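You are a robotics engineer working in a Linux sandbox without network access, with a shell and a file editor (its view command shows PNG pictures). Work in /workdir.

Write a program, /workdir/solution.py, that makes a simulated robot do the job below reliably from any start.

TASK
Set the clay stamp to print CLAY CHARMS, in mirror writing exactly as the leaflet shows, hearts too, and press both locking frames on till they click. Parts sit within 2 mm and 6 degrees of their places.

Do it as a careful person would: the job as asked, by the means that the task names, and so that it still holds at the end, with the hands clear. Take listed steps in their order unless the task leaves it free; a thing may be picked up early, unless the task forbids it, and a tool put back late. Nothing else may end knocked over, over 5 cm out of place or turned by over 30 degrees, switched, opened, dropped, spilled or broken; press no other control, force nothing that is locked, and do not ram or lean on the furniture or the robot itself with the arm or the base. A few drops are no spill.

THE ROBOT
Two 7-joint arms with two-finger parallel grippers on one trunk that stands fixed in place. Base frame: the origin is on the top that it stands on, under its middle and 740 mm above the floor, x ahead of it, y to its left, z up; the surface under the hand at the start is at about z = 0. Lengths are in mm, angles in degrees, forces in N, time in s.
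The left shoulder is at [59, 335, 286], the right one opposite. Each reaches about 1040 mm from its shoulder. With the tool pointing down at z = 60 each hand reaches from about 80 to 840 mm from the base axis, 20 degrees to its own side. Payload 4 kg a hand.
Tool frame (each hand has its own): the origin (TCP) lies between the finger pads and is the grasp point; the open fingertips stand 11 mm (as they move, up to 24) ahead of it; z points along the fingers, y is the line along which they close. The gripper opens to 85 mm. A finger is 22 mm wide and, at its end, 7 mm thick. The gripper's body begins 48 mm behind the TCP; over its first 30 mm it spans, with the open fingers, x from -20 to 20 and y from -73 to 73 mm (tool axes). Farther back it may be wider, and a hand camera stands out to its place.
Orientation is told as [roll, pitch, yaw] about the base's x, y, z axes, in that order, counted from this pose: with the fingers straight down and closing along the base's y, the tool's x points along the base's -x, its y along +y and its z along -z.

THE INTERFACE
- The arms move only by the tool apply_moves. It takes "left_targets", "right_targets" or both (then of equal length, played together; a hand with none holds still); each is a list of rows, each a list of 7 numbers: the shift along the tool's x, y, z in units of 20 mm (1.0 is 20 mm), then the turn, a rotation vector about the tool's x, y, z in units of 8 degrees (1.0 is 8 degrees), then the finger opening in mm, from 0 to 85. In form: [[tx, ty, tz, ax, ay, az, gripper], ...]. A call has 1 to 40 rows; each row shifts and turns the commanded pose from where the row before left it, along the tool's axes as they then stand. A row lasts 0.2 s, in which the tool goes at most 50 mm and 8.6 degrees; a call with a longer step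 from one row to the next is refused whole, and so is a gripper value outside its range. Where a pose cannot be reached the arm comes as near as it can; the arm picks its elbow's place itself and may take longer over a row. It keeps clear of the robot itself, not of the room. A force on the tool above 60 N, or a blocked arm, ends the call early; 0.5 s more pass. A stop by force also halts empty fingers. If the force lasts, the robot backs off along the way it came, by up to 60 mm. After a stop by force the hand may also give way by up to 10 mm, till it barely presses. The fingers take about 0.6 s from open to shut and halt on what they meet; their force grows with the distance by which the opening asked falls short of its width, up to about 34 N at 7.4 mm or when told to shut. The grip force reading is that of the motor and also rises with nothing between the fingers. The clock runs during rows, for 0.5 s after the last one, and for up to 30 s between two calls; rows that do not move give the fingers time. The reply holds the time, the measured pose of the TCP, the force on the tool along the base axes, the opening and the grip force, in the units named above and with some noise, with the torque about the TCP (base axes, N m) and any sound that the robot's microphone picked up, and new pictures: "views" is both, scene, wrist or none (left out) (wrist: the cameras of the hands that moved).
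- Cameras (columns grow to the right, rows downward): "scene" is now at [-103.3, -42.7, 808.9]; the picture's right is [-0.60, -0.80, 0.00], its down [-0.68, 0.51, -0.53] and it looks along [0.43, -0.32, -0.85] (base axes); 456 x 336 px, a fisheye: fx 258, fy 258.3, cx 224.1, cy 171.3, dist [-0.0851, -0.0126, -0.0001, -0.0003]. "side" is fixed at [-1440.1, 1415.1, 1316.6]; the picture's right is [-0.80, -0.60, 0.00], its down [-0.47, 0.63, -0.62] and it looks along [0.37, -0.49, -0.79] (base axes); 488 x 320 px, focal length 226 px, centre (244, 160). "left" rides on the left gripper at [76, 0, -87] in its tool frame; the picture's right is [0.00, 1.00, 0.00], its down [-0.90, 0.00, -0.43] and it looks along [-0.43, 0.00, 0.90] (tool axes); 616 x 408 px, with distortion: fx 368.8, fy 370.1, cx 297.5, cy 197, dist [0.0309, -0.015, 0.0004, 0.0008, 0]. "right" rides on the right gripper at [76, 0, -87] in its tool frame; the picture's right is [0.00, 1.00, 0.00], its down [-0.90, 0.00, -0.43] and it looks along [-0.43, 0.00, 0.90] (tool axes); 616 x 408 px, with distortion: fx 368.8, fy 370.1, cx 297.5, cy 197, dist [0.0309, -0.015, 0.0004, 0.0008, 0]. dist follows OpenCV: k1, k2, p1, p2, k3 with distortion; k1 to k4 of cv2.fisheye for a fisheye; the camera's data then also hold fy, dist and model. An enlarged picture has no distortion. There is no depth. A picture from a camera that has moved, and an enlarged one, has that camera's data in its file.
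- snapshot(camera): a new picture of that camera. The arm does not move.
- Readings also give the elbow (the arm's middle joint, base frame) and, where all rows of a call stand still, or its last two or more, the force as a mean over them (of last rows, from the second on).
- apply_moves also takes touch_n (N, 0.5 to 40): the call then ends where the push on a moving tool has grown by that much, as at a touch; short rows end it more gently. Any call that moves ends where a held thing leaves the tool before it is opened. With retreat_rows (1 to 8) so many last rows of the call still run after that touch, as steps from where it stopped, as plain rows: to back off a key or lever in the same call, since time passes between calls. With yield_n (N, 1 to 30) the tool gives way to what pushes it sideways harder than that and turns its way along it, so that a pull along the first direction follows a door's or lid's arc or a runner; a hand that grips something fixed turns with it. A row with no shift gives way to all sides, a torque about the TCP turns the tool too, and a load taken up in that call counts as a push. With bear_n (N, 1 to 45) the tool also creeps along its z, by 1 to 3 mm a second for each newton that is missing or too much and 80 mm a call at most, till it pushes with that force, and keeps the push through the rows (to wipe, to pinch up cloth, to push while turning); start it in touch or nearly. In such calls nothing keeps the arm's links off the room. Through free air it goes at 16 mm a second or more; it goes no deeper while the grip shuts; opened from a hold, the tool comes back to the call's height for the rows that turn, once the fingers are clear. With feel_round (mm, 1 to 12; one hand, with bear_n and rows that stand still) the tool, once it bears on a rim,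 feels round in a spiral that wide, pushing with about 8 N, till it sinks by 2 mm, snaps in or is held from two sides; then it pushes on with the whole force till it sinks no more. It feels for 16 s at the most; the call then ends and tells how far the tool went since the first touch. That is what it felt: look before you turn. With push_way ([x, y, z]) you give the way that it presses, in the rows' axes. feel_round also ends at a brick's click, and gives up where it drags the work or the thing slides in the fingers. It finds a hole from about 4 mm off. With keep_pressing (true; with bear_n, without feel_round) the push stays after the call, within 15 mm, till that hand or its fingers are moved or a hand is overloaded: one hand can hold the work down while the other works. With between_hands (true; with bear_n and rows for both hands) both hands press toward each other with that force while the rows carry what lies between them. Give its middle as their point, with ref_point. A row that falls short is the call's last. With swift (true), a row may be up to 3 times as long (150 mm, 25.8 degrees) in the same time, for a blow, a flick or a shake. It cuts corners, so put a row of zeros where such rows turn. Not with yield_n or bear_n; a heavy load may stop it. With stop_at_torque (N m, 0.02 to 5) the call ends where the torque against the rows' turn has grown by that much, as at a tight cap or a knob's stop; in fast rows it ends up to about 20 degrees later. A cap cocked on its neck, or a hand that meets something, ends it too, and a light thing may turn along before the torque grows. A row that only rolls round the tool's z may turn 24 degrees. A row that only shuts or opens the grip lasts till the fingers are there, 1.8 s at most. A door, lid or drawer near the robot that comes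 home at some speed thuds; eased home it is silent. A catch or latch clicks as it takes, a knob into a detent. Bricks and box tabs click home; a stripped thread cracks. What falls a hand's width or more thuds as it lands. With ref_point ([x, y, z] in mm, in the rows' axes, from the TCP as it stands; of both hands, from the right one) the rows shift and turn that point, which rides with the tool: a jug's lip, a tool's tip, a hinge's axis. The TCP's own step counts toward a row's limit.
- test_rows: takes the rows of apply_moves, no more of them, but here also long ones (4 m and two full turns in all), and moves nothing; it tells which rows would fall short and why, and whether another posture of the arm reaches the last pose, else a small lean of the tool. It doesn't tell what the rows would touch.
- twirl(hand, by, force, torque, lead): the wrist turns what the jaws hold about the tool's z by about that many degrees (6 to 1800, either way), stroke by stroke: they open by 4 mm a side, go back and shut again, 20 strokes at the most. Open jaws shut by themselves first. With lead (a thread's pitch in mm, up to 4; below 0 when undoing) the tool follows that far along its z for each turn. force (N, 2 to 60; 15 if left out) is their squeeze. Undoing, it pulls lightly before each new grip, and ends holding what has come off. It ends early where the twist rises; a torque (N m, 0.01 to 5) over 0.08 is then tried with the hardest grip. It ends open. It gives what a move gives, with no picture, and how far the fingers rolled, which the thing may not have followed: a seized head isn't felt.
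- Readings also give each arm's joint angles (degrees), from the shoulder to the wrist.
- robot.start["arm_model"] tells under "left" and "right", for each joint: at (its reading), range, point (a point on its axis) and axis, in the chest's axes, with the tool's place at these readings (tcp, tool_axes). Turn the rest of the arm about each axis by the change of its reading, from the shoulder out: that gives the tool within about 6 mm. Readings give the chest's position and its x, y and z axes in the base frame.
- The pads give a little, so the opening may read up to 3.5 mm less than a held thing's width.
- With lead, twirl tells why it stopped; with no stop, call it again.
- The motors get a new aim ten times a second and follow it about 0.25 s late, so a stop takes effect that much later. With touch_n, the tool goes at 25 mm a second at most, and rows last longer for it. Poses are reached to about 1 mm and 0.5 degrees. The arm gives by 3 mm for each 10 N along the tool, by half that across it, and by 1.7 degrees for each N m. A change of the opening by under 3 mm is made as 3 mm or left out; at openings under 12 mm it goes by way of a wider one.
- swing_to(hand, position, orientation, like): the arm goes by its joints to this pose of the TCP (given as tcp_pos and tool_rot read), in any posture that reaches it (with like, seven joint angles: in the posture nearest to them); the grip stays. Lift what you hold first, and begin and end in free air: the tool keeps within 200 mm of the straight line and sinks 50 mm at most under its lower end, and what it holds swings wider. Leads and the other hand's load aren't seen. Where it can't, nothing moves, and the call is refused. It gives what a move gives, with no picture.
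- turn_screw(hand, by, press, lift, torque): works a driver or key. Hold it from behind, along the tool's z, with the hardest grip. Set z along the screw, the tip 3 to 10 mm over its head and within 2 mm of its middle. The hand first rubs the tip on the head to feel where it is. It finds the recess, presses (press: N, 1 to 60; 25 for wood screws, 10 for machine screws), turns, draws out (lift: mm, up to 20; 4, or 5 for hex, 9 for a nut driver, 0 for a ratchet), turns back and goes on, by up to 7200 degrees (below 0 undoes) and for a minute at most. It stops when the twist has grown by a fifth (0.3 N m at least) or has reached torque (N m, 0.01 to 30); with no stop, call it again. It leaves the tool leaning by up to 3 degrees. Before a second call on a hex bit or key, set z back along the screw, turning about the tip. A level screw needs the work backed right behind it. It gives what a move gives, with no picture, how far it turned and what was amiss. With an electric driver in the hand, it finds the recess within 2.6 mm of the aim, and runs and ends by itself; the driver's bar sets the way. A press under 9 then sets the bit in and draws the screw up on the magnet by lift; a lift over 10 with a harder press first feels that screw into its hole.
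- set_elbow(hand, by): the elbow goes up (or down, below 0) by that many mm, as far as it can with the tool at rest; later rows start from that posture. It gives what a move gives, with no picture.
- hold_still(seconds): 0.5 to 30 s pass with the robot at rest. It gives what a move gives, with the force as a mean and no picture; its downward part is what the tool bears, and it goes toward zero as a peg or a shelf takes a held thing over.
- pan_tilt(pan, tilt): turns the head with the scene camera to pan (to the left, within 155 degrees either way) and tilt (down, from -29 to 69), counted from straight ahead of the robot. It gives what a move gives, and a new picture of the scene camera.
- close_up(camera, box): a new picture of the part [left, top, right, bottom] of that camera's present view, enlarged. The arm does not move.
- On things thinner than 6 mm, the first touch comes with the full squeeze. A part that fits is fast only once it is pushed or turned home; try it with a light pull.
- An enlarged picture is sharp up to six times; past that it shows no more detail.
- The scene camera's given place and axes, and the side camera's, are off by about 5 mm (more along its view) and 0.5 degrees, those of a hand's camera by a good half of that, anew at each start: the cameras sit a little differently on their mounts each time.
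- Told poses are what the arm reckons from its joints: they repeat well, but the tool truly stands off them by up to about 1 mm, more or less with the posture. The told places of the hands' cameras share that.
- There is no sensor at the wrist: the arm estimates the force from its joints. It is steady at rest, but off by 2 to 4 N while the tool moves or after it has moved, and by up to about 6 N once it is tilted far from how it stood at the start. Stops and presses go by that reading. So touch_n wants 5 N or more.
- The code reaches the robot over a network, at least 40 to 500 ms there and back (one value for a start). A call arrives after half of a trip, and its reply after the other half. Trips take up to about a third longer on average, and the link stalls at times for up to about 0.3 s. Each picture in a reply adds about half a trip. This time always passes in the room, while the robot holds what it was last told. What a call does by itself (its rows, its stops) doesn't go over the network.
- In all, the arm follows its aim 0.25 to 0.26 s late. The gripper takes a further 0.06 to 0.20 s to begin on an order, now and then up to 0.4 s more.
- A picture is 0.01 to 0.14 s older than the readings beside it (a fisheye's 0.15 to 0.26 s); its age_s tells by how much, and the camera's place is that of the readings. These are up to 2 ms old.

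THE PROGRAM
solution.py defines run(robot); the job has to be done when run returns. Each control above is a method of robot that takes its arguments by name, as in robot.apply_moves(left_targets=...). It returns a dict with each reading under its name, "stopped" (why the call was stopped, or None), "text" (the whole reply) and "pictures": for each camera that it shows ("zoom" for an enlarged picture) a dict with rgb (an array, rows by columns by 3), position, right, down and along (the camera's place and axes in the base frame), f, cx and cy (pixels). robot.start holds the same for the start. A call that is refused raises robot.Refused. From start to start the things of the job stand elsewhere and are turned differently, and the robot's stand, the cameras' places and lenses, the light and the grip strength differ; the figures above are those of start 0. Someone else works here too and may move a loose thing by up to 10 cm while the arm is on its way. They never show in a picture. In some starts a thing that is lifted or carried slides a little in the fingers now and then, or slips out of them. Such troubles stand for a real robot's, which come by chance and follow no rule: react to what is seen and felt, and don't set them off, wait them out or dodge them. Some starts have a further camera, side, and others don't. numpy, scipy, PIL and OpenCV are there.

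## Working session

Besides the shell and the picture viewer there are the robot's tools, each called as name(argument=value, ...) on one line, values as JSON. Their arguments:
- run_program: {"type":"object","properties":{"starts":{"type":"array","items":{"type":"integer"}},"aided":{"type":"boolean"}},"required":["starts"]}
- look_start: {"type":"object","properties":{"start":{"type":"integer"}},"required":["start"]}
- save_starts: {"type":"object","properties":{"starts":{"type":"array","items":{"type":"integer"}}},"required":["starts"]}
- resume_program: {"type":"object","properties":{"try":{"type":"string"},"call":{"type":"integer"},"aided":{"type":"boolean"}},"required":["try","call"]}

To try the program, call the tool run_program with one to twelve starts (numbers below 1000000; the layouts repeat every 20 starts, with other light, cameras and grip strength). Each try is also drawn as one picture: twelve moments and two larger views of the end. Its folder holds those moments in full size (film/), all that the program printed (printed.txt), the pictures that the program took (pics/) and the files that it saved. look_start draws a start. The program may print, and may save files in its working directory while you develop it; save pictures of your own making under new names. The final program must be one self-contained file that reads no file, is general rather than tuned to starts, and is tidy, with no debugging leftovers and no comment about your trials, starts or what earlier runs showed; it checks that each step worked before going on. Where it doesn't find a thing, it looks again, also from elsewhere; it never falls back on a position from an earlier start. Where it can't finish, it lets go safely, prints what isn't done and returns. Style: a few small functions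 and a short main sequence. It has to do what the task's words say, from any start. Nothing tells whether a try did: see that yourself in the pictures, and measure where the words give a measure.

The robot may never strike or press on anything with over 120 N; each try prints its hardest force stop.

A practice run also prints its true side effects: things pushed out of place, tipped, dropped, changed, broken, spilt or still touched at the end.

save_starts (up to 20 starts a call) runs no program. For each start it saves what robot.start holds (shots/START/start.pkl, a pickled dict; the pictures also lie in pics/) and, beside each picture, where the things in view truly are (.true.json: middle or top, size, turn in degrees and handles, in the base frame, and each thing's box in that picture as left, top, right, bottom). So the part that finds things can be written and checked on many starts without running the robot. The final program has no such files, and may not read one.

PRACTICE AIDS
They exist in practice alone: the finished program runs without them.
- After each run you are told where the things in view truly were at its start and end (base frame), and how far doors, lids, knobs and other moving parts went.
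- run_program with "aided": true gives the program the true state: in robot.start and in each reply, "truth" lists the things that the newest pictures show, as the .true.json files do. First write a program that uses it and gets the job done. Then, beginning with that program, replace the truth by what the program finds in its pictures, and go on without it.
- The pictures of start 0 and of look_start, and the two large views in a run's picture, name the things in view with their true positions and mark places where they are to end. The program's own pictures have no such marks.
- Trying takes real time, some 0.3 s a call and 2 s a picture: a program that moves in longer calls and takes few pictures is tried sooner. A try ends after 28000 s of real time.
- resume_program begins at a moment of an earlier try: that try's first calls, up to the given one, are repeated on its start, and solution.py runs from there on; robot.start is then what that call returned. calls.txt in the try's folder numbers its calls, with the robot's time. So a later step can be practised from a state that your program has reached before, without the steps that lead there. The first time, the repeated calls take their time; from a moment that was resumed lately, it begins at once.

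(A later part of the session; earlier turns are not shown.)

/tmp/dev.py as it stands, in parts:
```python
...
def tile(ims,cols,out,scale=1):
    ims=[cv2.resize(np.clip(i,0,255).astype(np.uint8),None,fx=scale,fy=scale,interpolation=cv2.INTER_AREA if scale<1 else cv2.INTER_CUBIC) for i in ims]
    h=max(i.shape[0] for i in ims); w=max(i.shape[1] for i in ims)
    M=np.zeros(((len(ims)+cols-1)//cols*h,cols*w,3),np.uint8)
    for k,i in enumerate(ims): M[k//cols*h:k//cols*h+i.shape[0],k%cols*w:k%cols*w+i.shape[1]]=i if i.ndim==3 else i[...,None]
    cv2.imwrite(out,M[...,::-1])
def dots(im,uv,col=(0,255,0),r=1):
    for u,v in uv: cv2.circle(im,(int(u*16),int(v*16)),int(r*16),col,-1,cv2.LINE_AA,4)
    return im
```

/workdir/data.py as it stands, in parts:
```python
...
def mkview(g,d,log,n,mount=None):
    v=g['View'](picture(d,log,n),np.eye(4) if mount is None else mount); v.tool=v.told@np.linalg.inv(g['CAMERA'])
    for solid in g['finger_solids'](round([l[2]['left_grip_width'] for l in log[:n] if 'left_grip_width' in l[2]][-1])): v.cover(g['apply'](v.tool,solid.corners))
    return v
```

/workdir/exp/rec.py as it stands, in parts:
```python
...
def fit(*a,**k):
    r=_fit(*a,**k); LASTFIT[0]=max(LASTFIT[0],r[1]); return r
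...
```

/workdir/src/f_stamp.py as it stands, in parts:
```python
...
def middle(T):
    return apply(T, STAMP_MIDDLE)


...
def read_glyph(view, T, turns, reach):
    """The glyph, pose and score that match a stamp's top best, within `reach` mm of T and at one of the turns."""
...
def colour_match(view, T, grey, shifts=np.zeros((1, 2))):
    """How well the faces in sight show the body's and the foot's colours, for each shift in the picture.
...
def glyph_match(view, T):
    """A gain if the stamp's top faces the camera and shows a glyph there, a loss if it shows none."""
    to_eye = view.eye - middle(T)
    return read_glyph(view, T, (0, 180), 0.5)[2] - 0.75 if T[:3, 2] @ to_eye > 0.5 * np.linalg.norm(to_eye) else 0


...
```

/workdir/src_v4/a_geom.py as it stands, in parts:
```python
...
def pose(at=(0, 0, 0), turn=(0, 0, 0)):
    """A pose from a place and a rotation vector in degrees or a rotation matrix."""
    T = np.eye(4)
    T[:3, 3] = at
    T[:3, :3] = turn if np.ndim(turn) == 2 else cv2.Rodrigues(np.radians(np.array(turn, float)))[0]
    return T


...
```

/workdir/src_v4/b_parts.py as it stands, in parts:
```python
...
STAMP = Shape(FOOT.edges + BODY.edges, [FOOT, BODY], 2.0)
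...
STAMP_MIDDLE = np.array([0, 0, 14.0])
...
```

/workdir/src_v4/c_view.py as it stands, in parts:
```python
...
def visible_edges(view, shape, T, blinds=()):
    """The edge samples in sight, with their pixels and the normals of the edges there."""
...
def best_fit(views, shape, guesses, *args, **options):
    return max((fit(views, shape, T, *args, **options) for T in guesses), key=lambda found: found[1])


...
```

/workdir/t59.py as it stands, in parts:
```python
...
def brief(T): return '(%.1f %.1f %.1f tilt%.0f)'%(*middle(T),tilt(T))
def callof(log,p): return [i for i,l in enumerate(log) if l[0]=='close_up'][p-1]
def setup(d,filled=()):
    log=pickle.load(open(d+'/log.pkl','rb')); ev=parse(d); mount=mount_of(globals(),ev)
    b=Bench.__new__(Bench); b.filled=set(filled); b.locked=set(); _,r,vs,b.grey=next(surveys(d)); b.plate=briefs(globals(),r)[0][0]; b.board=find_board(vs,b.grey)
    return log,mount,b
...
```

run_program(starts=[160,161,162,163,164,165,166,167,168,169,170,171])

```text
start 160: the program ran to its end; ended at 985 s after 518 calls; force stops 0; side effects: none; picture: runs/030_start160/film.png
truly, at the start (base frame, mm): steel stamp plate middle [470.0, -40.0, 22.0], turned -180.0 degrees; heart stamp middle [694.0, 41.0, 23.0], turned -82.0 degrees; letter c stamp middle [290.0, 147.0, 10.0], turned 149.0 degrees; letter l stamp middle [122.0, -9.0, 23.0], turned 156.0 degrees; letter a stamp middle [605.0, 52.0, 23.0], turned 2.0 degrees; letter y stamp middle [747.0, -132.0, 23.0], turned -66.0 degrees; heart stamp middle [365.0, 119.0, 23.0], turned -112.0 degrees; letter c stamp middle [201.0, -92.0, 23.0], turned 50.0 degrees; letter h stamp middle [839.0, 18.0, 23.0], turned -67.0 degrees; letter a stamp middle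 [646.0, -122.0, 23.0], turned -77.0 degrees; letter r stamp middle [168.0, 21.0, 23.0], turned 29.0 degrees; letter m stamp middle [683.0, -3.0, 23.0], turned 125.0 degrees; letter s stamp middle [183.0, 65.0, 23.0], turned -50.0 degrees; locking frame middle [470.0, -145.0, 14.0], turned -180.0 degrees; locking frame middle [491.0, 60.0, 14.0], turned -10.0 degrees; stamp ware board middle [470.0, -30.0, 5.0], turned -180.0 degrees
truly, at the end (base frame, mm): steel stamp plate middle [471.0, -41.0, 22.0], turned 180.0 degrees; heart stamp middle [412.0, -67.0, 31.0], turned 180.0 degrees; letter c stamp middle [412.0, -15.0, 31.0], turned 180.0 degrees; letter a stamp middle [483.0, -67.0, 31.0], turned 180.0 degrees; letter y stamp middle [506.0, -67.0, 31.0], turned -179.0 degrees; heart stamp middle [530.0, -67.0, 31.0], turned 179.0 degrees; letter h stamp middle [435.0, -15.0, 31.0], turned 0.0 degrees; letter a stamp middle [459.0, -15.0, 31.0], turned 180.0 degrees; letter r stamp middle [483.0, -15.0, 31.0], turned 180.0 degrees; letter m stamp middle [506.0, -15.0, 31.0], turned -179.0 degrees; locking frame middle [471.0, -67.0, 32.0], turned 180.0 degrees; locking frame middle [471.0, -15.0, 32.0], turned 0.0 degrees; stamp ware board middle [470.0, -30.0, 5.0], turned -180.0 degrees; letter e stamp middle [690.0, -100.0, 23.0], turned 171.0 degrees; letter t stamp middle [250.0, -100.0, 23.0], turned -6.0 degrees
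Interrupted: stopped in row 6 (left hand): the held thing left the tool; the commanded pose is now the measured one
calls 519 pics 143 sim 985 real 1788

start 161: the program ran to its end; ended at 1006 s after 479 calls; force stops 0; side effects: none; picture: runs/030_start161/film.png
truly, at the start (base frame, mm): steel stamp plate middle [471.0, -43.0, 22.0], turned -180.0 degrees; heart stamp middle [692.0, 4.0, 23.0], turned 23.0 degrees; letter c stamp middle [350.0, 79.0, 23.0], turned -133.0 degrees; letter l stamp middle [293.0, 133.0, 18.0], turned -21.0 degrees; letter a stamp middle [658.0, -44.0, 23.0], turned 36.0 degrees; letter y stamp middle [739.0, -31.0, 23.0], turned -160.0 degrees; heart stamp middle [145.0, 53.0, 23.0], turned 145.0 degrees; letter c stamp middle [212.0, -147.0, 23.0], turned 115.0 degrees; letter h stamp middle [749.0, 18.0, 23.0], turned -159.0 degrees; letter a stamp middle [595.0, -92.0, 23.0], turned -36.0 degrees; letter r stamp middle [262.0, 74.0, 23.0], turned 92.0 degrees; letter m stamp middle [590.0, -23.0, 23.0], turned -9.0 degrees; letter s stamp middle [280.0, -163.0, 23.0], turned 111.0 degrees; locking frame middle [437.0, -177.0, 14.0], turned 165.0 degrees; locking frame middle [470.0, 67.0, 14.0], turned -180.0 degrees; stamp ware board middle [471.0, -33.0, 5.0], turned -180.0 degrees
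truly, at the end (base frame, mm): steel stamp plate middle [472.0, -44.0, 22.0], turned -180.0 degrees; heart stamp middle [530.0, -70.0, 31.0], turned 180.0 degrees; letter c stamp middle [436.0, -70.0, 31.0], turned 180.0 degrees; letter a stamp middle [460.0, -18.0, 31.0], turned -180.0 degrees; letter y stamp middle [507.0, -70.0, 31.0], turned -179.0 degrees; letter c stamp middle [413.0, -18.0, 31.0], turned -180.0 degrees; letter h stamp middle [436.0, -18.0, 31.0], turned -180.0 degrees; letter a stamp middle [484.0, -70.0, 31.0], turned -180.0 degrees; letter r stamp middle [483.0, -18.0, 31.0], turned -180.0 degrees; letter m stamp middle [507.0, -18.0, 31.0], turned -180.0 degrees; locking frame middle [472.0, -70.0, 32.0], turned -180.0 degrees; locking frame middle [471.0, -18.0, 32.0], turned -180.0 degrees; stamp ware board middle [471.0, -33.0, 5.0], turned -180.0 degrees; letter t stamp middle [251.0, -104.0, 23.0], turned -6.0 degrees
calls 480 pics 141 sim 1006 real 1924

start 162: the program ran to its end; ended at 933 s after 531 calls; force stops 0; side effects: none; picture: runs/030_start162/film.png
truly, at the start (base frame, mm): steel stamp plate middle [470.0, -40.0, 22.0], turned -180.0 degrees; heart stamp middle [661.0, -7.0, 23.0], turned -103.0 degrees; letter c stamp middle [135.0, -46.0, 23.0], turned -8.0 degrees; letter l stamp middle [294.0, -179.0, 23.0], turned 30.0 degrees; letter a stamp middle [598.0, -5.0, 23.0], turned 151.0 degrees; letter y stamp middle [744.0, -149.0, 23.0], turned 167.0 degrees; heart stamp middle [270.0, 83.0, 23.0], turned -94.0 degrees; letter c stamp middle [230.0, -38.0, 23.0], turned 145.0 degrees; letter h stamp middle [805.0, 16.0, 23.0], turned -18.0 degrees; letter a stamp middle [639.0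, -60.0, 23.0], turned 16.0 degrees; letter r stamp middle [186.0, -145.0, 23.0], turned 18.0 degrees; letter m stamp middle [586.0, -53.0, 23.0], turned 77.0 degrees; letter s stamp middle [401.0, -123.0, 23.0], turned -79.0 degrees; locking frame middle [535.0, -184.0, 13.0], turned 158.0 degrees; locking frame middle [470.0, 70.0, 14.0], turned -180.0 degrees; stamp ware board middle [470.0, -30.0, 5.0], turned -180.0 degrees
truly, at the end (base frame, mm): steel stamp plate middle [470.0, -41.0, 22.0], turned 180.0 degrees; heart stamp middle [529.0, -67.0, 31.0], turned -180.0 degrees; letter c stamp middle [412.0, -15.0, 31.0], turned 180.0 degrees; letter l stamp middle [459.0, -67.0, 31.0], turned -180.0 degrees; letter a stamp middle [482.0, -67.0, 31.0], turned 180.0 degrees; heart stamp middle [412.0, -67.0, 31.0], turned -180.0 degrees; letter h stamp middle [435.0, -15.0, 31.0], turned 0.0 degrees; letter a stamp middle [458.0, -15.0, 31.0], turned 180.0 degrees; letter r stamp middle [482.0, -15.0, 31.0], turned 180.0 degrees; letter m stamp middle [506.0, -15.0, 31.0], turned 180.0 degrees; letter s stamp middle [529.0, -15.0, 31.0], turned 0.0 degrees; locking frame middle [470.0, -67.0, 32.0], turned 180.0 degrees; locking frame middle [470.0, -15.0, 32.0], turned -180.0 degrees; stamp ware board middle [470.0, -30.0, 5.0], turned -180.0 degrees; letter e stamp middle [690.0, -100.0, 23.0], turned 171.0 degrees; letter t stamp middle [250.0, -100.0, 23.0], turned -6.0 degrees
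Interrupted: stopped in row 3 (left hand): the held thing left the tool; the commanded pose is now the measured one
Interrupted: the grip missed
calls 532 pics 161 sim 932 real 1823

start 163: the program ran to its end; ended at 951 s after 480 calls; force stops 0; side effects: none; picture: runs/030_start163/film.png
truly, at the start (base frame, mm): steel stamp plate middle [520.0, -40.0, 22.0], turned -180.0 degrees; heart stamp middle [734.0, 18.0, 23.0], turned 167.0 degrees; letter c stamp middle [241.0, -74.0, 23.0], turned 136.0 degrees; letter l stamp middle [200.0, 22.0, 23.0], turned -52.0 degrees; letter y stamp middle [659.0, -164.0, 23.0], turned -80.0 degrees; heart stamp middle [339.0, -89.0, 23.0], turned 148.0 degrees; letter c stamp middle [160.0, 73.0, 23.0], turned 39.0 degrees; letter h stamp middle [894.0, 37.0, 23.0], turned 87.0 degrees; letter a stamp middle [695.0, -88.0, 23.0], turned 75.0 degrees; letter r stamp middle [350.0, -37.0, 23.0], turned 75.0 degrees; letter m stamp middle [712.0, 61.0, 23.0], turned 38.0 degrees; letter s stamp middle [465.0, 119.0, 23.0], turned -25.0 degrees; locking frame middle [462.0, -155.0, 14.0], turned 8.0 degrees; locking frame middle [520.0, 70.0, 14.0], turned -180.0 degrees; stamp ware board middle [520.0, -30.0, 5.0], turned -180.0 degrees; letter e stamp middle [740.0, -100.0, 23.0], turned 171.0 degrees
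truly, at the end (base frame, mm): steel stamp plate middle [521.0, -40.0, 22.0], turned -180.0 degrees; heart stamp middle [463.0, -66.0, 31.0], turned -180.0 degrees; letter y stamp middle [557.0, -66.0, 31.0], turned 180.0 degrees; heart stamp middle [580.0, -66.0, 31.0], turned -180.0 degrees; letter c stamp middle [462.0, -14.0, 31.0], turned -180.0 degrees; letter h stamp middle [486.0, -14.0, 31.0], turned 180.0 degrees; letter a stamp middle [509.0, -14.0, 31.0], turned -179.0 degrees; letter r stamp middle [533.0, -14.0, 31.0], turned -180.0 degrees; letter m stamp middle [556.0, -14.0, 31.0], turned -180.0 degrees; letter s stamp middle [580.0, -14.0, 31.0], turned 0.0 degrees; locking frame middle [521.0, -66.0, 32.0], turned 0.0 degrees; locking frame middle [521.0, -14.0, 32.0], turned -180.0 degrees; stamp ware board middle [520.0, -30.0, 5.0], turned -180.0 degrees
calls 481 pics 137 sim 951 real 1782

start 164: the program ran to its end; ended at 826 s after 464 calls; force stops 0; side effects: none; picture: runs/030_start164/film.png
truly, at the start (base frame, mm): steel stamp plate middle [470.0, -40.0, 22.0], turned 180.0 degrees; heart stamp middle [690.0, 22.0, 23.0], turned -164.0 degrees; letter c stamp middle [300.0, -95.0, 23.0], turned 38.0 degrees; letter l stamp middle [128.0, 75.0, 23.0], turned -122.0 degrees; letter a stamp middle [667.0, -52.0, 23.0], turned 115.0 degrees; letter y stamp middle [773.0, -171.0, 23.0], turned 4.0 degrees; heart stamp middle [170.0, -105.0, 23.0], turned -134.0 degrees; letter c stamp middle [129.0, -35.0, 23.0], turned -138.0 degrees; letter h stamp middle [772.0, 51.0, 23.0], turned -160.0 degrees; letter a stamp middle [616.0, -75.0, 23.0], turned 0.0 degrees; letter r stamp middle [308.0, 81.0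, 23.0], turned -144.0 degrees; letter m stamp middle [652.0, 9.0, 23.0], turned -174.0 degrees; letter s stamp middle [330.0, 31.0, 23.0], turned -147.0 degrees; locking frame middle [475.0, -189.0, 13.0], turned 156.0 degrees; locking frame middle [470.0, 70.0, 14.0], turned -180.0 degrees; letter t stamp middle [250.0, -100.0, 23.0], turned -6.0 degrees
truly, at the end (base frame, mm): steel stamp plate middle [471.0, -41.0, 22.0], turned -180.0 degrees; heart stamp middle [530.0, -67.0, 31.0], turned -180.0 degrees; letter a stamp middle [460.0, -15.0, 31.0], turned -180.0 degrees; letter y stamp middle [507.0, -67.0, 31.0], turned -179.0 degrees; letter c stamp middle [413.0, -15.0, 31.0], turned -180.0 degrees; letter h stamp middle [436.0, -15.0, 31.0], turned -180.0 degrees; letter a stamp middle [483.0, -67.0, 31.0], turned -180.0 degrees; letter r stamp middle [483.0, -15.0, 31.0], turned 180.0 degrees; letter m stamp middle [506.0, -15.0, 31.0], turned -180.0 degrees; letter s stamp middle [530.0, -15.0, 31.0], turned 180.0 degrees; locking frame middle [471.0, -67.0, 32.0], turned -180.0 degrees; locking frame middle [471.0, -15.0, 32.0], turned -180.0 degrees; stamp ware board middle [470.0, -30.0, 5.0], turned -180.0 degrees; letter e stamp middle [690.0, -100.0, 23.0], turned 171.0 degrees; letter t stamp middle [250.0, -100.0, 23.0], turned -6.0 degrees
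calls 465 pics 135 sim 826 real 1666

start 165: the program ran to its end; ended at 804 s after 485 calls; force stops 0; side effects: none; picture: runs/030_start165/film.png
truly, at the start (base frame, mm): steel stamp plate middle [473.0, -36.0, 22.0], turned -179.0 degrees; heart stamp middle [678.0, 15.0, 23.0], turned 124.0 degrees; letter c stamp middle [297.0, -157.0, 23.0], turned 60.0 degrees; letter l stamp middle [184.0, 42.0, 23.0], turned -104.0 degrees; letter a stamp middle [623.0, -2.0, 23.0], turned 105.0 degrees; letter y stamp middle [811.0, -89.0, 23.0], turned 45.0 degrees; heart stamp middle [188.0, -27.0, 23.0], turned 148.0 degrees; letter c stamp middle [184.0, -122.0, 23.0], turned 70.0 degrees; letter h stamp middle [814.0, 50.0, 23.0], turned 27.0 degrees; letter a stamp middle [660.0, -44.0, 23.0], turned -38.0 degrees; letter r stamp middle [451.0, 122.0, 23.0], turned -128.0 degrees; letter m stamp middle [676.0, 74.0, 23.0], turned 140.0 degrees; letter s stamp middle [279.0, 116.0, 23.0], turned 22.0 degrees; locking frame middle [440.0, -185.0, 13.0], turned 53.0 degrees; locking frame middle [471.0, 74.0, 14.0], turned -179.0 degrees; stamp ware board middle [473.0, -26.0, 5.0], turned -179.0 degrees
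truly, at the end (base frame, mm): steel stamp plate middle [474.0, -37.0, 22.0], turned -179.0 degrees; heart stamp middle [534.0, -62.0, 31.0], turned -178.0 degrees; letter a stamp middle [486.0, -62.0, 31.0], turned -179.0 degrees; letter c stamp middle [415.0, -12.0, 31.0], turned -179.0 degrees; letter h stamp middle [438.0, -12.0, 31.0], turned 1.0 degrees; letter a stamp middle [462.0, -11.0, 31.0], turned -179.0 degrees; letter r stamp middle [486.0, -10.0, 31.0], turned -179.0 degrees; letter m stamp middle [509.0, -10.0, 31.0], turned -179.0 degrees; locking frame middle [475.0, -63.0, 32.0], turned 1.0 degrees; locking frame middle [474.0, -11.0, 32.0], turned -179.0 degrees; stamp ware board middle [473.0, -26.0, 5.0], turned -179.0 degrees; letter e stamp middle [695.0, -91.0, 23.0], turned 172.0 degrees; letter t stamp middle [255.0, -101.0, 23.0], turned -5.0 degrees
Interrupted: the grip missed
calls 486 pics 142 sim 804 real 1650

start 166: the program ran to its end; ended at 745 s after 440 calls; force stops 0; side effects: none; picture: runs/030_start166/film.png
truly, at the start (base frame, mm): steel stamp plate middle [470.0, -40.0, 22.0], turned -180.0 degrees; heart stamp middle [668.0, -1.0, 23.0], turned -174.0 degrees; letter c stamp middle [314.0, -112.0, 23.0], turned 13.0 degrees; letter l stamp middle [200.0, -133.0, 23.0], turned -65.0 degrees; letter a stamp middle [594.0, 29.0, 23.0], turned -28.0 degrees; letter y stamp middle [806.0, -102.0, 23.0], turned -106.0 degrees; heart stamp middle [274.0, -51.0, 23.0], turned -78.0 degrees; letter c stamp middle [349.0, 54.0, 23.0], turned 136.0 degrees; letter h stamp middle [755.0, 40.0, 23.0], turned -180.0 degrees; letter a stamp middle [593.0, -95.0, 23.0], turned 66.0 degrees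; letter r stamp middle [171.0, -75.0, 23.0], turned 69.0 degrees; letter m stamp middle [678.0, 69.0, 23.0], turned -50.0 degrees; letter s stamp middle [353.0, -133.0, 23.0], turned -16.0 degrees; locking frame middle [470.0, -145.0, 14.0], turned -180.0 degrees; locking frame middle [470.0, 70.0, 14.0], turned -180.0 degrees; stamp ware board middle [470.0, -30.0, 5.0], turned -180.0 degrees
truly, at the end (base frame, mm): steel stamp plate middle [471.0, -41.0, 22.0], turned -180.0 degrees; heart stamp middle [412.0, -67.0, 31.0], turned -180.0 degrees; letter c stamp middle [412.0, -15.0, 31.0], turned -180.0 degrees; letter a stamp middle [459.0, -15.0, 31.0], turned -180.0 degrees; letter y stamp middle [506.0, -67.0, 31.0], turned -180.0 degrees; letter c stamp middle [436.0, -67.0, 31.0], turned -180.0 degrees; letter h stamp middle [435.0, -15.0, 31.0], turned 179.0 degrees; letter a stamp middle [482.0, -67.0, 31.0], turned -180.0 degrees; letter r stamp middle [482.0, -15.0, 31.0], turned 180.0 degrees; letter m stamp middle [506.0, -15.0, 31.0], turned -180.0 degrees; letter s stamp middle [530.0, -15.0, 31.0], turned 0.0 degrees; locking frame middle [471.0, -67.0, 32.0], turned -180.0 degrees; locking frame middle [471.0, -15.0, 32.0], turned -180.0 degrees; stamp ware board middle [470.0, -30.0, 5.0], turned -180.0 degrees; letter t stamp middle [250.0, -100.0, 23.0], turned -6.0 degrees
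calls 441 pics 130 sim 745 real 1487

start 167: the program ran to its end; ended at 930 s after 523 calls; force stops 0; side effects: none; picture: runs/030_start167/film.png
truly, at the start (base frame, mm): steel stamp plate middle [470.0, -40.0, 22.0], turned -180.0 degrees; heart stamp middle [611.0, -45.0, 23.0], turned -32.0 degrees; letter c stamp middle [358.0, 135.0, 18.0], turned -166.0 degrees; letter l stamp middle [351.0, -44.0, 23.0], turned -165.0 degrees; letter a stamp middle [691.0, 36.0, 23.0], turned -164.0 degrees; letter y stamp middle [626.0, -171.0, 23.0], turned -57.0 degrees; heart stamp middle [141.0, -85.0, 23.0], turned -113.0 degrees; letter c stamp middle [192.0, -38.0, 23.0], turned -65.0 degrees; letter h stamp middle [790.0, 31.0, 23.0], turned 60.0 degrees; letter a stamp middle [652.0, -66.0, 23.0], turned 18.0 degrees; letter r stamp middle [261.0, 42.0, 23.0], turned 157.0 degrees; letter m stamp middle [690.0, -12.0, 23.0], turned -132.0 degrees; letter s stamp middle [241.0, -43.0, 23.0], turned -39.0 degrees; locking frame middle [470.0, -145.0, 14.0], turned -180.0 degrees; locking frame middle [470.0, 70.0, 14.0], turned -180.0 degrees; stamp ware board middle [470.0, -30.0, 5.0], turned -180.0 degrees
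truly, at the end (base frame, mm): steel stamp plate middle [471.0, -40.0, 22.0], turned -180.0 degrees; heart stamp middle [530.0, -66.0, 31.0], turned -179.0 degrees; letter c stamp middle [412.0, -14.0, 31.0], turned -180.0 degrees; letter l stamp middle [459.0, -66.0, 31.0], turned 180.0 degrees; letter a stamp middle [459.0, -14.0, 31.0], turned 180.0 degrees; letter y stamp middle [506.0, -66.0, 31.0], turned -180.0 degrees; letter h stamp middle [436.0, -14.0, 31.0], turned 0.0 degrees; letter r stamp middle [482.0, -14.0, 31.0], turned -180.0 degrees; letter m stamp middle [506.0, -14.0, 31.0], turned 180.0 degrees; locking frame middle [471.0, -66.0, 32.0], turned -180.0 degrees; locking frame middle [471.0, -14.0, 32.0], turned 180.0 degrees; stamp ware board middle [470.0, -30.0, 5.0], turned -180.0 degrees; letter t stamp middle [250.0, -100.0, 23.0], turned -6.0 degrees
Interrupted: stopped in row 4 (left hand): the held thing left the tool; the commanded pose is now the measured one
calls 524 pics 154 sim 930 real 1890

start 168: the program ran to its end; ended at 752 s after 447 calls; force stops 0; side effects: none; picture: runs/030_start168/film.png
truly, at the start (base frame, mm): steel stamp plate middle [468.0, -27.0, 22.0], turned -6.0 degrees; heart stamp middle [686.0, 72.0, 23.0], turned -19.0 degrees; letter c stamp middle [133.0, -17.0, 23.0], turned -173.0 degrees; letter l stamp middle [242.0, -43.0, 23.0], turned -132.0 degrees; letter a stamp middle [581.0, -122.0, 23.0], turned -102.0 degrees; letter y stamp middle [798.0, -47.0, 23.0], turned -151.0 degrees; heart stamp middle [318.0, 56.0, 23.0], turned -134.0 degrees; letter c stamp middle [341.0, -126.0, 23.0], turned 124.0 degrees; letter h stamp middle [791.0, 92.0, 23.0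], turned 18.0 degrees; letter a stamp middle [625.0, -100.0, 23.0], turned -173.0 degrees; letter r stamp middle [209.0, 27.0, 23.0], turned 94.0 degrees; letter m stamp middle [665.0, -19.0, 23.0], turned 124.0 degrees; locking frame middle [535.0, -168.0, 14.0], turned -178.0 degrees; locking frame middle [470.0, 70.0, 14.0], turned -180.0 degrees; stamp ware board middle [470.0, -30.0, 5.0], turned -180.0 degrees; letter t stamp middle [250.0, -100.0, 23.0], turned -6.0 degrees
truly, at the end (base frame, mm): steel stamp plate middle [469.0, -28.0, 22.0], turned -6.0 degrees; heart stamp middle [407.0, -47.0, 31.0], turned 174.0 degrees; letter c stamp middle [413.0, 4.0, 31.0], turned 174.0 degrees; letter a stamp middle [477.0, -55.0, 31.0], turned 174.0 degrees; letter y stamp middle [501.0, -58.0, 31.0], turned 174.0 degrees; heart stamp middle [524.0, -60.0, 31.0], turned 174.0 degrees; letter h stamp middle [436.0, 2.0, 31.0], turned -6.0 degrees; letter a stamp middle [460.0, -1.0, 31.0], turned 174.0 degrees; letter r stamp middle [483.0, -3.0, 31.0], turned 174.0 degrees; letter m stamp middle [506.0, -6.0, 31.0], turned 173.0 degrees; locking frame middle [466.0, -54.0, 32.0], turned 174.0 degrees; locking frame middle [472.0, -2.0, 32.0], turned 173.0 degrees; stamp ware board middle [470.0, -30.0, 5.0], turned -180.0 degrees; letter e stamp middle [690.0, -100.0, 23.0], turned 171.0 degrees; letter t stamp middle [250.0, -100.0, 23.0], turned -6.0 degrees
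calls 448 pics 140 sim 752 real 1584

start 169: the program ran to its end; ended at 1559 s after 627 calls; force stops 0; side effects: none; picture: runs/030_start169/film.png
truly, at the start (base frame, mm): steel stamp plate middle [470.0, -40.0, 22.0], turned -180.0 degrees; heart stamp middle [632.0, -128.0, 23.0], turned -33.0 degrees; letter c stamp middle [144.0, -48.0, 23.0], turned 104.0 degrees; letter l stamp middle [254.0, -168.0, 23.0], turned -19.0 degrees; letter a stamp middle [693.0, 44.0, 23.0], turned 17.0 degrees; letter y stamp middle [730.0, -126.0, 23.0], turned 152.0 degrees; heart stamp middle [304.0, -94.0, 23.0], turned 146.0 degrees; letter c stamp middle [238.0, 81.0, 23.0], turned 48.0 degrees; letter h stamp middle [796.0, 25.0, 23.0], turned 61.0 degrees; letter a stamp middle [588.0, -4.0, 23.0], turned -4.0 degrees; letter r stamp middle [334.0, 108.0, 23.0], turned -119.0 degrees; letter m stamp middle [636.0, 73.0, 23.0], turned 116.0 degrees; letter s stamp middle [92.0, 45.0, 23.0], turned 127.0 degrees; locking frame middle [429.0, -138.0, 14.0], turned 0.0 degrees; locking frame middle [470.0, 70.0, 14.0], turned -180.0 degrees; stamp ware board middle [470.0, -30.0, 5.0], turned -180.0 degrees
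truly, at the end (base frame, mm): steel stamp plate middle [472.0, -41.0, 22.0], turned -180.0 degrees; heart stamp middle [413.0, -67.0, 31.0], turned -180.0 degrees; letter c stamp middle [413.0, -15.0, 31.0], turned -180.0 degrees; letter a stamp middle [460.0, -15.0, 31.0], turned 180.0 degrees; letter y stamp middle [507.0, -67.0, 31.0], turned -179.0 degrees; letter h stamp middle [437.0, -15.0, 31.0], turned 0.0 degrees; letter a stamp middle [484.0, -67.0, 31.0], turned 180.0 degrees; letter r stamp middle [484.0, -15.0, 31.0], turned 180.0 degrees; letter m stamp middle [507.0, -15.0, 31.0], turned -180.0 degrees; locking frame middle [472.0, -67.0, 32.0], turned 0.0 degrees; locking frame middle [472.0, -15.0, 32.0], turned 180.0 degrees; stamp ware board middle [471.0, -30.0, 5.0], turned -180.0 degrees; letter e stamp middle [691.0, -100.0, 23.0], turned 171.0 degrees; letter t stamp middle [251.0, -100.0, 23.0], turned -6.0 degrees
Interrupted: a stamp is not where it was
Interrupted: a stamp is not where it was
Interrupted: a stamp is not where it was
Interrupted: a stamp is not where it was
Interrupted: a stamp is not where it was
Interrupted: a stamp is not where it was
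Interrupted: a stamp is not where it was
calls 628 pics 207 sim 1559 real 2819

start 170: the program ran to its end; ended at 788 s after 518 calls; force stops 0; side effects: none; picture: runs/030_start170/film.png
truly, at the start (base frame, mm): steel stamp plate middle [470.0, -40.0, 22.0], turned -180.0 degrees; heart stamp middle [687.0, -2.0, 23.0], turned 80.0 degrees; letter c stamp middle [199.0, -133.0, 23.0], turned -17.0 degrees; letter l stamp middle [344.0, 55.0, 23.0], turned -78.0 degrees; letter a stamp middle [657.0, 41.0, 23.0], turned -2.0 degrees; letter y stamp middle [793.0, -146.0, 23.0], turned -135.0 degrees; heart stamp middle [250.0, -145.0, 23.0], turned 139.0 degrees; letter c stamp middle [154.0, 16.0, 23.0], turned -39.0 degrees; letter h stamp middle [733.0, 30.0, 23.0], turned -137.0 degrees; letter a stamp middle [590.0, -71.0, 23.0], turned 90.0 degrees; letter r stamp middle [177.0, -89.0, 23.0], turned -137.0 degrees; letter m stamp middle [613.0, -115.0, 23.0], turned -165.0 degrees; letter s stamp middle [236.0, 16.0, 23.0], turned 115.0 degrees; locking frame middle [482.0, -157.0, 14.0], turned -13.0 degrees; locking frame middle [470.0, 70.0, 14.0], turned -180.0 degrees; letter e stamp middle [690.0, -100.0, 23.0], turned 171.0 degrees
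truly, at the end (base frame, mm): steel stamp plate middle [470.0, -40.0, 22.0], turned -180.0 degrees; heart stamp middle [529.0, -66.0, 31.0], turned 180.0 degrees; letter l stamp middle [458.0, -66.0, 31.0], turned -180.0 degrees; letter a stamp middle [458.0, -14.0, 31.0], turned -180.0 degrees; letter c stamp middle [412.0, -14.0, 31.0], turned -180.0 degrees; letter h stamp middle [435.0, -14.0, 31.0], turned -180.0 degrees; letter a stamp middle [482.0, -66.0, 31.0], turned -180.0 degrees; letter r stamp middle [482.0, -14.0, 31.0], turned -180.0 degrees; letter m stamp middle [505.0, -14.0, 31.0], turned -180.0 degrees; locking frame middle [470.0, -66.0, 32.0], turned 0.0 degrees; locking frame middle [470.0, -14.0, 32.0], turned -180.0 degrees; stamp ware board middle [470.0, -30.0, 5.0], turned -180.0 degrees; letter t stamp middle [250.0, -100.0, 23.0], turned -6.0 degrees; letter e stamp middle [690.0, -100.0, 23.0], turned 171.0 degrees
Interrupted: stopped in row 4 (left hand): the held thing left the tool; the commanded pose is now the measured one
Interrupted: the grip missed
calls 519 pics 160 sim 788 real 1533

start 171: the program ran to its end; ended at 895 s after 508 calls; force stops 0; side effects: none; picture: runs/030_start171/film.png
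truly, at the start (base frame, mm): steel stamp plate middle [470.0, -40.0, 22.0], turned -180.0 degrees; heart stamp middle [684.0, 46.0, 23.0], turned -123.0 degrees; letter c stamp middle [203.0, -77.0, 23.0], turned -162.0 degrees; letter l stamp middle [148.0, -34.0, 23.0], turned 153.0 degrees; letter a stamp middle [597.0, -96.0, 23.0], turned 47.0 degrees; letter y stamp middle [655.0, -165.0, 23.0], turned 118.0 degrees; heart stamp middle [283.0, -167.0, 23.0], turned 73.0 degrees; letter c stamp middle [289.0, 80.0, 23.0], turned -159.0 degrees; letter h stamp middle [740.0, 19.0, 23.0], turned -3.0 degrees; letter a stamp middle [687.0, -31.0, 23.0], turned 112.0 degrees; letter r stamp middle [133.0, -86.0, 23.0], turned -37.0 degrees; letter m stamp middle [613.0, 78.0, 23.0], turned 173.0 degrees; letter s stamp middle [461.0, 117.0, 23.0], turned 10.0 degrees; locking frame middle [456.0, -179.0, 14.0], turned -166.0 degrees; locking frame middle [470.0, 70.0, 14.0], turned -180.0 degrees; stamp ware board middle [470.0, -30.0, 5.0], turned 180.0 degrees
truly, at the end (base frame, mm): steel stamp plate middle [471.0, -41.0, 22.0], turned 180.0 degrees; heart stamp middle [412.0, -67.0, 31.0], turned -180.0 degrees; letter c stamp middle [412.0, -14.0, 31.0], turned 180.0 degrees; letter a stamp middle [483.0, -66.0, 31.0], turned 180.0 degrees; letter y stamp middle [506.0, -66.0, 31.0], turned 180.0 degrees; letter h stamp middle [436.0, -15.0, 31.0], turned 0.0 degrees; letter a stamp middle [460.0, -14.0, 31.0], turned 180.0 degrees; letter r stamp middle [483.0, -15.0, 31.0], turned -179.0 degrees; letter m stamp middle [507.0, -15.0, 31.0], turned -180.0 degrees; letter s stamp middle [530.0, -15.0, 31.0], turned 0.0 degrees; locking frame middle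 [471.0, -67.0, 32.0], turned -180.0 degrees; locking frame middle [471.0, -15.0, 32.0], turned 180.0 degrees; stamp ware board middle [470.0, -30.0, 5.0], turned 180.0 degrees; letter t stamp middle [250.0, -100.0, 23.0], turned -6.0 degrees
Interrupted: a stamp is not where it was
Interrupted: a stamp doesn't sit in its pocket
Interrupted: a stamp is stuck
calls 509 pics 156 sim 895 real 1703
```

```bash
cd /workdir && grep -n -B4 -A1 TROUBLE runs/030_start169/detail.txt | cut -c1-260 | head -70
```

```text
101-#214 p60 565s lower True off [ 0.5  0.2  0.6  0.1  0.3 -0.6] force [1.3, -0.4, 5.7]
102-#219 p61 571s seated True q0.78
103-#219 p61 571s plan_stamp (1, 0) S direct=False cost 0.3 open 32 lean 0 -> (325.0 -5.0 9.0 h-60.0 t0.0)
104-#227 p63 588s examine 2 None q0.73
105:#227 p63 588s TROUBLE in set_stamp a stamp is not where it was
106-#238 p67 619s fit_plate [-0.4 -1.7 -0.   0.1] q0.72
--
108-#240 p69 619s examine 1 None q0.30
109-#240 p69 619s survey plate (471.7 -38.4 9.0 h-179.9 t0.0) stamps T(251,-99) C(145,-46) R(335,110) M(637,75) A(694,46) E(691,-98) H(797,27) S(93,47) frames ['(471.1 71.2 8.9 h0.1 t0.7)', '(430.0 -135.5 8.8 h-0.9 t0.8)'] leaflet [ 644. -210.]
110-#240 p69 619s plan_stamp (1, 0) S direct=False cost 0.1 open 32 lean 0 -> (325.0 -5.0 9.0 h-60.0 t0.0)
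111-#244 p71 644s examine 2 None q0.73
112:#244 p71 644s TROUBLE in set_stamp a stamp is not where it was
113-#254 p75 672s fit_plate [-0.4  0.4  0.1 -0. ] q0.74
114-#255 p76 672s examine 1 ('S', '(93.7 46.8 9.0 h127.0 t0.0)') q0.80
115-#255 p76 672s survey plate (472.1 -38.7 9.1 h-179.9 t0.0) stamps T(251,-99) C(145,-46) R(335,110) M(637,75) A(694,46) E(691,-98) H(797,27) S(94,47) frames ['(434.4 -136.7 9.1 h-0.4 t0.6)', '(470.9 72.1 9.3 h-0.2 t1.0)'] leaflet [ 644. -210.]
116-#255 p76 672s plan_stamp (1, 0) S direct=False cost 0.1 open 32 lean 0 -> (325.0 -5.0 9.0 h120.0 t0.0)
117-#259 p78 687s examine 2 None q0.74
118:#259 p78 687s TROUBLE in set_stamp a stamp is not where it was
119-#269 p82 715s fit_plate [ 0.2  0.3 -0.   0. ] q0.76
--
124-#277 p87 742s examine 1 None q0.45
125-#277 p87 742s survey plate (472.0 -39.1 9.1 h-179.9 t0.0) stamps T(251,-99) C(145,-46) R(335,110) M(637,75) A(694,46) E(691,-98) H(797,27) S(93,47) frames ['(470.9 71.4 9.4 h-0.1 t0.5)', '(434.5 -136.4 8.7 h-0.6 t0.6)'] leaflet [ 644. -210.]
126-#277 p87 742s plan_stamp (1, 0) S direct=False cost 0.1 open 32 lean 0 -> (325.0 -5.0 9.0 h-60.0 t0.0)
127-#282 p89 784s examine 2 None q0.77
128:#282 p89 784s TROUBLE in set_stamp a stamp is not where it was
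129-#293 p93 813s fit_plate [ 0.2 -1.  -0.1  0.1] q0.68
130-#294 p94 813s examine 1 ('S', '(93.4 46.6 9.0 h-52.9 t0.0)') q0.76
131-#294 p94 813s survey plate (471.7 -38.1 9.0 h-179.9 t0.0) stamps T(251,-99) C(145,-46) R(335,110) M(637,75) A(694,46) E(691,-98) H(797,27) S(93,47) frames ['(470.9 71.3 8.8 h0.1 t0.8)', '(429.8 -135.3 8.7 h-0.9 t0.7)'] leaflet [ 644. -210.]
132-#294 p94 813s plan_stamp (1, 0) S direct=False cost 0.1 open 32 lean 0 -> (325.0 -5.0 9.0 h-60.0 t0.0)
133-#299 p96 828s examine 2 None q0.73
134:#299 p96 828s TROUBLE in set_stamp a stamp is not where it was
135-#309 p100 856s fit_plate [-0.3  0.7  0.1 -0.1] q0.77
--
139-#314 p104 888s examine 1 ('R', '(335.7 110.1 9.0 h-118.5 t0.0)') q0.82
140-#314 p104 888s survey plate (472.1 -38.8 9.0 h-180.0 t0.0) stamps T(251,-99) C(145,-46) M(637,75) A(694,46) E(691,-98) H(797,27) S(93,47) R(336,110) frames ['(434.4 -136.8 8.9 h-0.4 t0.8)', '(471.0 72.1 9.3 h-0.1 t0.9)'] leaflet [ 644. -210.]
141-#314 p104 888s plan_stamp (1, 0) S direct=False cost 0.1 open 32 lean 0 -> (325.0 -5.0 9.0 h120.0 t0.0)
142-#318 p106 895s examine 2 None q0.76
143:#318 p106 895s TROUBLE in set_stamp a stamp is not where it was
144-#328 p110 923s fit_plate [ 0.   0.2 -0.   0.1] q0.73
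--
151-#337 p117 958s examine 1 None q0.40
152-#337 p117 958s survey plate (472.0 -39.0 9.0 h-179.9 t0.0) stamps T(251,-99) C(145,-46) M(637,75) A(694,46) E(691,-98) H(797,27) R(336,110) S(94,47) frames ['(471.0 71.5 9.3 h-0.1 t0.4)', '(434.2 -136.4 8.9 h-0.5 t0.4)'] leaflet [ 644. -210.]
153-#337 p117 958s plan_stamp (1, 0) S direct=False cost 0.1 open 32 lean 0 -> (325.0 -5.0 9.0 h-60.0 t0.0)
154-#342 p119 1012s examine 2 None q0.72
155:#342 p119 1012s TROUBLE in set_stamp a stamp is not where it was
156-#353 p123 1043s fit_plate [ 0.6 -0.8 -0.1 -0.1] q0.69
```

```bash
cd /workdir && grep -n -B9 -A8 TROUBLE runs/030_start171/detail.txt | cut -c1-220 | head -80
```

```text
22-#54 p25 131s plan_stamp (0, 0) * direct=True cost 0.2 open 31 lean 0 -> (529.5 -66.8 17.0 h-179.9 t0.0)
23-#58 p25 139s take True width 18.9 force [-0.2, 0.6, -0.8]
24-#64 p26 153s fit_plate [ 0.5  0.   0.1 -0. ] q0.75
25-#67 p27 158s measure_load [ 0.1 -0.7 -0.   0.3 -0.3 -0. ] q0.85
26-#67 p27 158s fit_plate [ 0.4 -0.1 -0.2  0.1] q0.89
27-#69 p27 162s lower True off [-0.5 -0.1  0.1 -0.   0.2 -0.2] force [-0.7, 0.0, 4.0]
28-#74 p28 167s seated True q0.81
29-#74 p28 167s plan_stamp (0, 1) Y direct=False cost 0.7 open 31 lean 20 -> (330.0 -125.0 9.0 h90.0 t0.0)
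30-#84 p30 187s examine 2 None q0.87
31:#84 p30 187s TROUBLE in set_stamp a stamp is not where it was
32-#94 p34 204s fit_plate [-0.7  0.1  0.1 -0.1] q0.93
33-#96 p35 214s examine 1 ('Y', '(655.6 -101.8 9.0 h119.1 t0.0)') q0.81
34-#96 p35 214s survey plate (470.5 -40.9 9.0 h-180.0 t0.0) stamps L(148,-34) C(204,-77) T(251,-100) C(289,80) R(134,-86) S(461,117) A(598,-96) M(613,78) E(691,-101) A(687,-32) *(684,45) H(740,19) Y(656,-102) frames ['(4
35-#96 p35 214s plan_stamp (0, 1) Y direct=True cost 1.7 open 26 lean 10 -> (505.8 -66.9 17.0 h-180.0 t0.0)
36-#101 p37 221s examine 2 ('Y', '(655.1 -103.2 9.0 h119.1 t0.0)') q0.88
37-#101 p37 221s plan_stamp (0, 1) Y direct=True cost 1.6 open 26 lean 10 -> (505.8 -66.9 17.0 h-180.0 t0.0)
38-#105 p37 229s take True width 19.2 force [0.4, -0.9, 0.6]
39-#109 p38 235s fit_plate [0.3 0.3 0.  0.1] q0.68
--
103-#235 p67 435s plan_stamp (1, 1) M direct=True cost 0.1 open 31 lean 0 -> (506.0 -14.8 17.0 h-180.0 t0.0)
104-#239 p67 442s take True width 18.9 force [0.5, 0.2, -0.3]
105-#242 p68 446s fit_plate [ 0.6  0.4 -0.   0. ] q0.77
106-#244 p69 448s measure_load [-2.5  0.5  1.  -0.   8.2 -0.1] q0.87
107-#244 p69 448s fit_plate [ 0.  -0.1 -0.2  0. ] q0.75
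108-#246 p69 453s    stopped: stopped in row 11 (left hand): the force on the tool changed by as much as was asked; the  [-0.2, 0.0, 2.0]
109-#247 p69 471s press (8,) moved [ 1.7 -0.1 -8.2] force [-2.9, 0.8, 8.4]
110-#247 p69 471s lower True off [-2.6  0.3  1.5  0.2  0.4  0.5] force [-2.9, 0.8, 8.4]
111-#252 p70 476s seated False q0.70
112:#252 p70 476s TROUBLE in insert a stamp doesn't sit in its pocket
113-#261 p74 489s fit_plate [-0.2 -0.2  0.  -0. ] q0.71
114-#264 p75 500s examine 1 ('M', '(509.3 -16.2 26.8 h-179.6 t0.0)') q0.63
115-#264 p75 500s survey plate (470.4 -41.0 8.8 h-180.0 t0.0) stamps C(204,-77) T(251,-100) R(134,-86) E(691,-101) A(687,-32) H(740,19) M(509,-16) frames ['(469.5 69.4 9.3 h0.1 t0.8)', '(459.8 -179.2 8.5 h13.7 t0.3)'] le
116-#264 p75 500s plan_stamp (1, 1) M direct=True cost 0.4 open 31 lean 0 -> (505.6 -14.9 16.8 h-180.0 t0.0)
117-#268 p77 505s examine 2 ('M', '(511.1 -15.2 17.7 h179.8 t4.2)') q0.87
118-#268 p77 505s plan_stamp (1, 1) M direct=True cost 0.4 open 31 lean 4 -> (505.6 -14.9 16.8 h-180.0 t0.0)
119-#272 p77 513s    stopped: stopped in row 2 (left hand): the force on the tool changed by as much as was asked; the c [0.2, -0.1, 3.7]
120-#275 p77 517s take False width 26.7 force [1.3, -0.9, 1.7]
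121:#275 p77 517s TROUBLE in set_stamp a stamp is stuck
122-#284 p81 530s fit_plate [-0.4  0.2  0.   0.1] q0.80
123-#285 p82 530s examine 1 None q0.29
124-#286 p83 530s examine 1 None q0.36
125-#288 p84 560s examine 1 ('M', '(508.2 -15.3 26.8 h179.9 t0.0)') q0.78
126-#288 p84 560s survey plate (470.8 -41.1 8.8 h-179.8 t0.0) stamps C(204,-77) T(251,-100) R(134,-86) E(691,-101) A(687,-32) H(740,19) M(508,-15) frames ['(474.6 68.9 9.2 h0.1 t0.0)', '(459.8 -179.2 9.0 h13.4 t0.5)'] le
127-#288 p84 560s plan_stamp (1, 1) M direct=True cost 0.3 open 31 lean 0 -> (506.0 -15.0 16.8 h-179.8 t0.0)
128-#293 p86 566s examine 2 ('M', '(510.3 -15.6 17.7 h179.9 t4.1)') q0.89
129-#293 p86 566s plan_stamp (1, 1) M direct=True cost 0.2 open 31 lean 4 -> (506.0 -15.0 16.8 h-179.8 t0.0)
```

```bash
cd /workdir && sed -n 156,185p runs/030_start169/detail.txt | cut -c1-200; echo; sed -n 130,142p runs/030_start171/detail.txt | cut -c1-200; cat > t67.py <<'E'
from t59 import *
d='runs/030_start169'; log,mount,b=setup(d); ims=[]
_fit=fit
for ps in ((62,63),(70,71),(88,89)):
    views=[mkview(globals(),d,log,callof(log,p),mount) for p in ps]; v=views[0]; at=np.array([93.5,47,23.])
    _, T, s = read_glyph(v, pose(at - STAMP_MIDDLE), range(0, 360, 6), 13)
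    T,q=fit([v],STAMP,T,(2.5, 2, 1.5, 1, 0.7, 0.5),(9,9,9,15,15,15))
    print(ps,brief(T),'s%.2f q%.2f col%.2f gl0 %.2f gl1 %.2f'%(s,q,colour_match(v,T,b.grey)[0],glyph_match(v,T),glyph_match(views[1],T)))
    T2,q2=best_fit(views,STAMP,[pose((middle(T) - v.eye) * k) @ T for k in np.linspace(-0.15, 0.15, 21)],(1.5,1.2,1.2),(9,9,9,15,15,15))
    print('    ',brief(T2),'q%.2f col%.2f gl0 %.2f gl1 %.2f'%(q2,colour_match(v,T2,b.grey)[0],glyph_match(v,T2),glyph_match(views[1],T2)))
    for w in views: ims.append(dots(w.rgb.astype(np.uint8).copy(),visible_edges(w,STAMP,T2)[1],r=1.5))
tile(ims,2,'o.png',0.7)
E
OMP_NUM_THREADS=1 python t67.py
```

```text
#353 p123 1043s fit_plate [ 0.6 -0.8 -0.1 -0.1] q0.69
#354 p124 1043s examine 1 ('S', '(93.4 46.7 9.0 h-52.9 t0.0)') q0.76
#354 p124 1043s survey plate (471.4 -38.2 9.0 h180.0 t0.0) stamps T(251,-99) C(145,-46) M(637,75) A(694,46) E(691,-98) H(797,27) R(336,110) S(93,47) frames ['(471.0 71.3 8.8 h0.1 t0.7)', '(429.8 -135.
#354 p124 1043s plan_stamp (1, 0) S direct=False cost 0.1 open 32 lean 0 -> (325.0 -5.0 9.0 h-60.0 t0.0)
#359 p126 1058s examine 2 (None, '(83.9 56.9 15.9 h-171.9 t91.0)') q0.72
#359 p126 1058s plan_stamp (1, 0) None direct=False cost 2.5 open 40 lean 2 -> (330.9 5.2 23.3 h150.0 t101.5)
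#363 p126 1079s take True width 20.0 force [0.7, 0.4, -0.6]
#368 p126 1090s lower True off [-0.1 -1.4  0.6  0.2  0.1  0.1] force [0.3, 1.5, 4.0]
#371 p126 1095s plan_stamp (1, 0) None direct=False cost 2.3 open 32 lean 41 -> (328.2 -3.1 12.5 h120.0 t18.0)
#376 p128 1106s examine 2 ('S', '(328.3 -7.7 9.0 h61.4 t0.0)') q0.87
#376 p128 1106s plan_stamp (1, 0) S direct=True cost 0.2 open 31 lean 0 -> (530.2 -12.2 17.0 h-0.0 t0.0)
#380 p130 1112s examine 2 ('S', '(328.2 -7.9 9.0 h-118.7 t0.0)') q0.85
#380 p130 1112s plan_stamp (1, 0) S direct=True cost 0.1 open 31 lean 0 -> (530.2 -12.2 17.0 h180.0 t0.0)
#384 p130 1121s take True width 19.2 force [1.6, 0.0, -0.6]
#388 p131 1128s fit_plate [-0.5  1.9  0.  -0.1] q0.78
#390 p132 1130s measure_load [ 0.6  0.5 -0.2 -0.   0.6 -0.5] q0.72
#390 p132 1130s fit_plate [-0.1  0.3 -0.1  0.1] q0.62
#392 p132 1137s lower True off [ 0.9  0.3 -0.7 -0.1 -0.1 -0. ] force [-1.1, 0.9, 1.9]
#397 p133 1143s seated True q0.86
#397 p133 1143s plan_stamp (1, 1) M direct=True cost 0.3 open 31 lean 0 -> (507.3 -14.4 16.9 h-179.9 t0.0)
#403 p135 1153s examine 2 ('M', '(636.9 72.8 9.0 h116.0 t0.0)') q0.85
#403 p135 1153s plan_stamp (1, 1) M direct=True cost 0.2 open 31 lean 0 -> (507.3 -14.4 16.9 h-179.9 t0.0)
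#407 p135 1162s take True width 18.8 force [1.6, 1.1, -0.6]
#411 p136 1168s fit_plate [-0.2 -0.4  0.1 -0.1] q0.83
#413 p137 1170s measure_load [ 0.5  0.3  0.6 -0.2  0.3  0.1] q0.87
#413 p137 1170s fit_plate [ 0.7  0.5 -0.2  0.1] q0.66
#415 p137 1176s lower True off [ 0.2  0.2  0.3  0.1 -0.1  0. ] force [0.1, 1.3, 2.0]
#420 p138 1182s seated True q0.88
#420 p138 1182s plan_stamp (1, 2) R direct=True cost 0.3 open 31 lean 0 -> (483.3 -14.5 16.8 h-179.9 t0.0)
#425 p140 1190s examine 2 ('R', '(335.3 108.2 9.0 h-118.9 t0.0)') q0.88

#297 p86 574s take True width 18.9 force [1.1, -0.8, 0.9]
#300 p87 577s fit_plate [ 0.1  0.2  0.  -0.1] q0.76
#302 p88 579s measure_load [ 5.4  0.   0.1 -0.1 -7.5 -0.1] q0.71
#302 p88 579s fit_plate [ 0.4 -0.1 -0.2 -0. ] q0.79
#304 p88 588s    stopped: stopped in row 14 (left hand): the force on the tool changed by as much as was asked; the  [0.6, 0.7, 1.6]
#305 p88 591s    stopped: stopped in row 5 (left hand): it sank and bears again, or is held from two sides; the comm [0.5, 0.7, 2.9]
#305 p88 591s press (8,) moved [ 0.1  0.1 -8.6] force [0.5, 0.7, 2.9]
#305 p88 591s lower True off [ 0.3  0.4 -1.5  0.  -0.6 -0. ] force [0.5, 0.7, 2.9]
#310 p89 596s seated True q0.90
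#310 p89 596s plan_stamp (1, 2) R direct=True cost 0.4 open 31 lean 0 -> (482.0 -15.2 16.6 h-180.0 t0.0)
#315 p91 603s examine 2 ('R', '(132.8 -87.1 9.0 h-36.8 t0.0)') q0.87
#315 p91 603s plan_stamp (1, 2) R direct=True cost 0.4 open 31 lean 0 -> (482.0 -15.2 16.6 h-180.0 t0.0)
#319 p91 611s take True width 18.9 force [0.4, -0.5, -0.4]
[(0, 232), (30, 1), (45, 1), (90, 4), (101, 5)]
(62, 63) (80.8 43.9 23.6 tilt5) s0.78 q0.23 col0.43 gl0 -0.01 gl1 -0.58
     (72.8 39.2 11.5 tilt9) q0.28 col0.40 gl0 0.04 gl1 -0.68
(70, 71) (79.9 45.1 23.5 tilt4) s0.78 q0.24 col0.38 gl0 0.06 gl1 -0.58
     (94.7 50.5 44.4 tilt3) q0.27 col0.45 gl0 0.04 gl1 -0.27
(88, 89) (81.1 43.9 23.4 tilt5) s0.79 q0.28 col0.44 gl0 -0.01 gl1 -0.54
     (79.7 42.8 21.0 tilt5) q0.27 col0.42 gl0 0.05 gl1 -0.59
```

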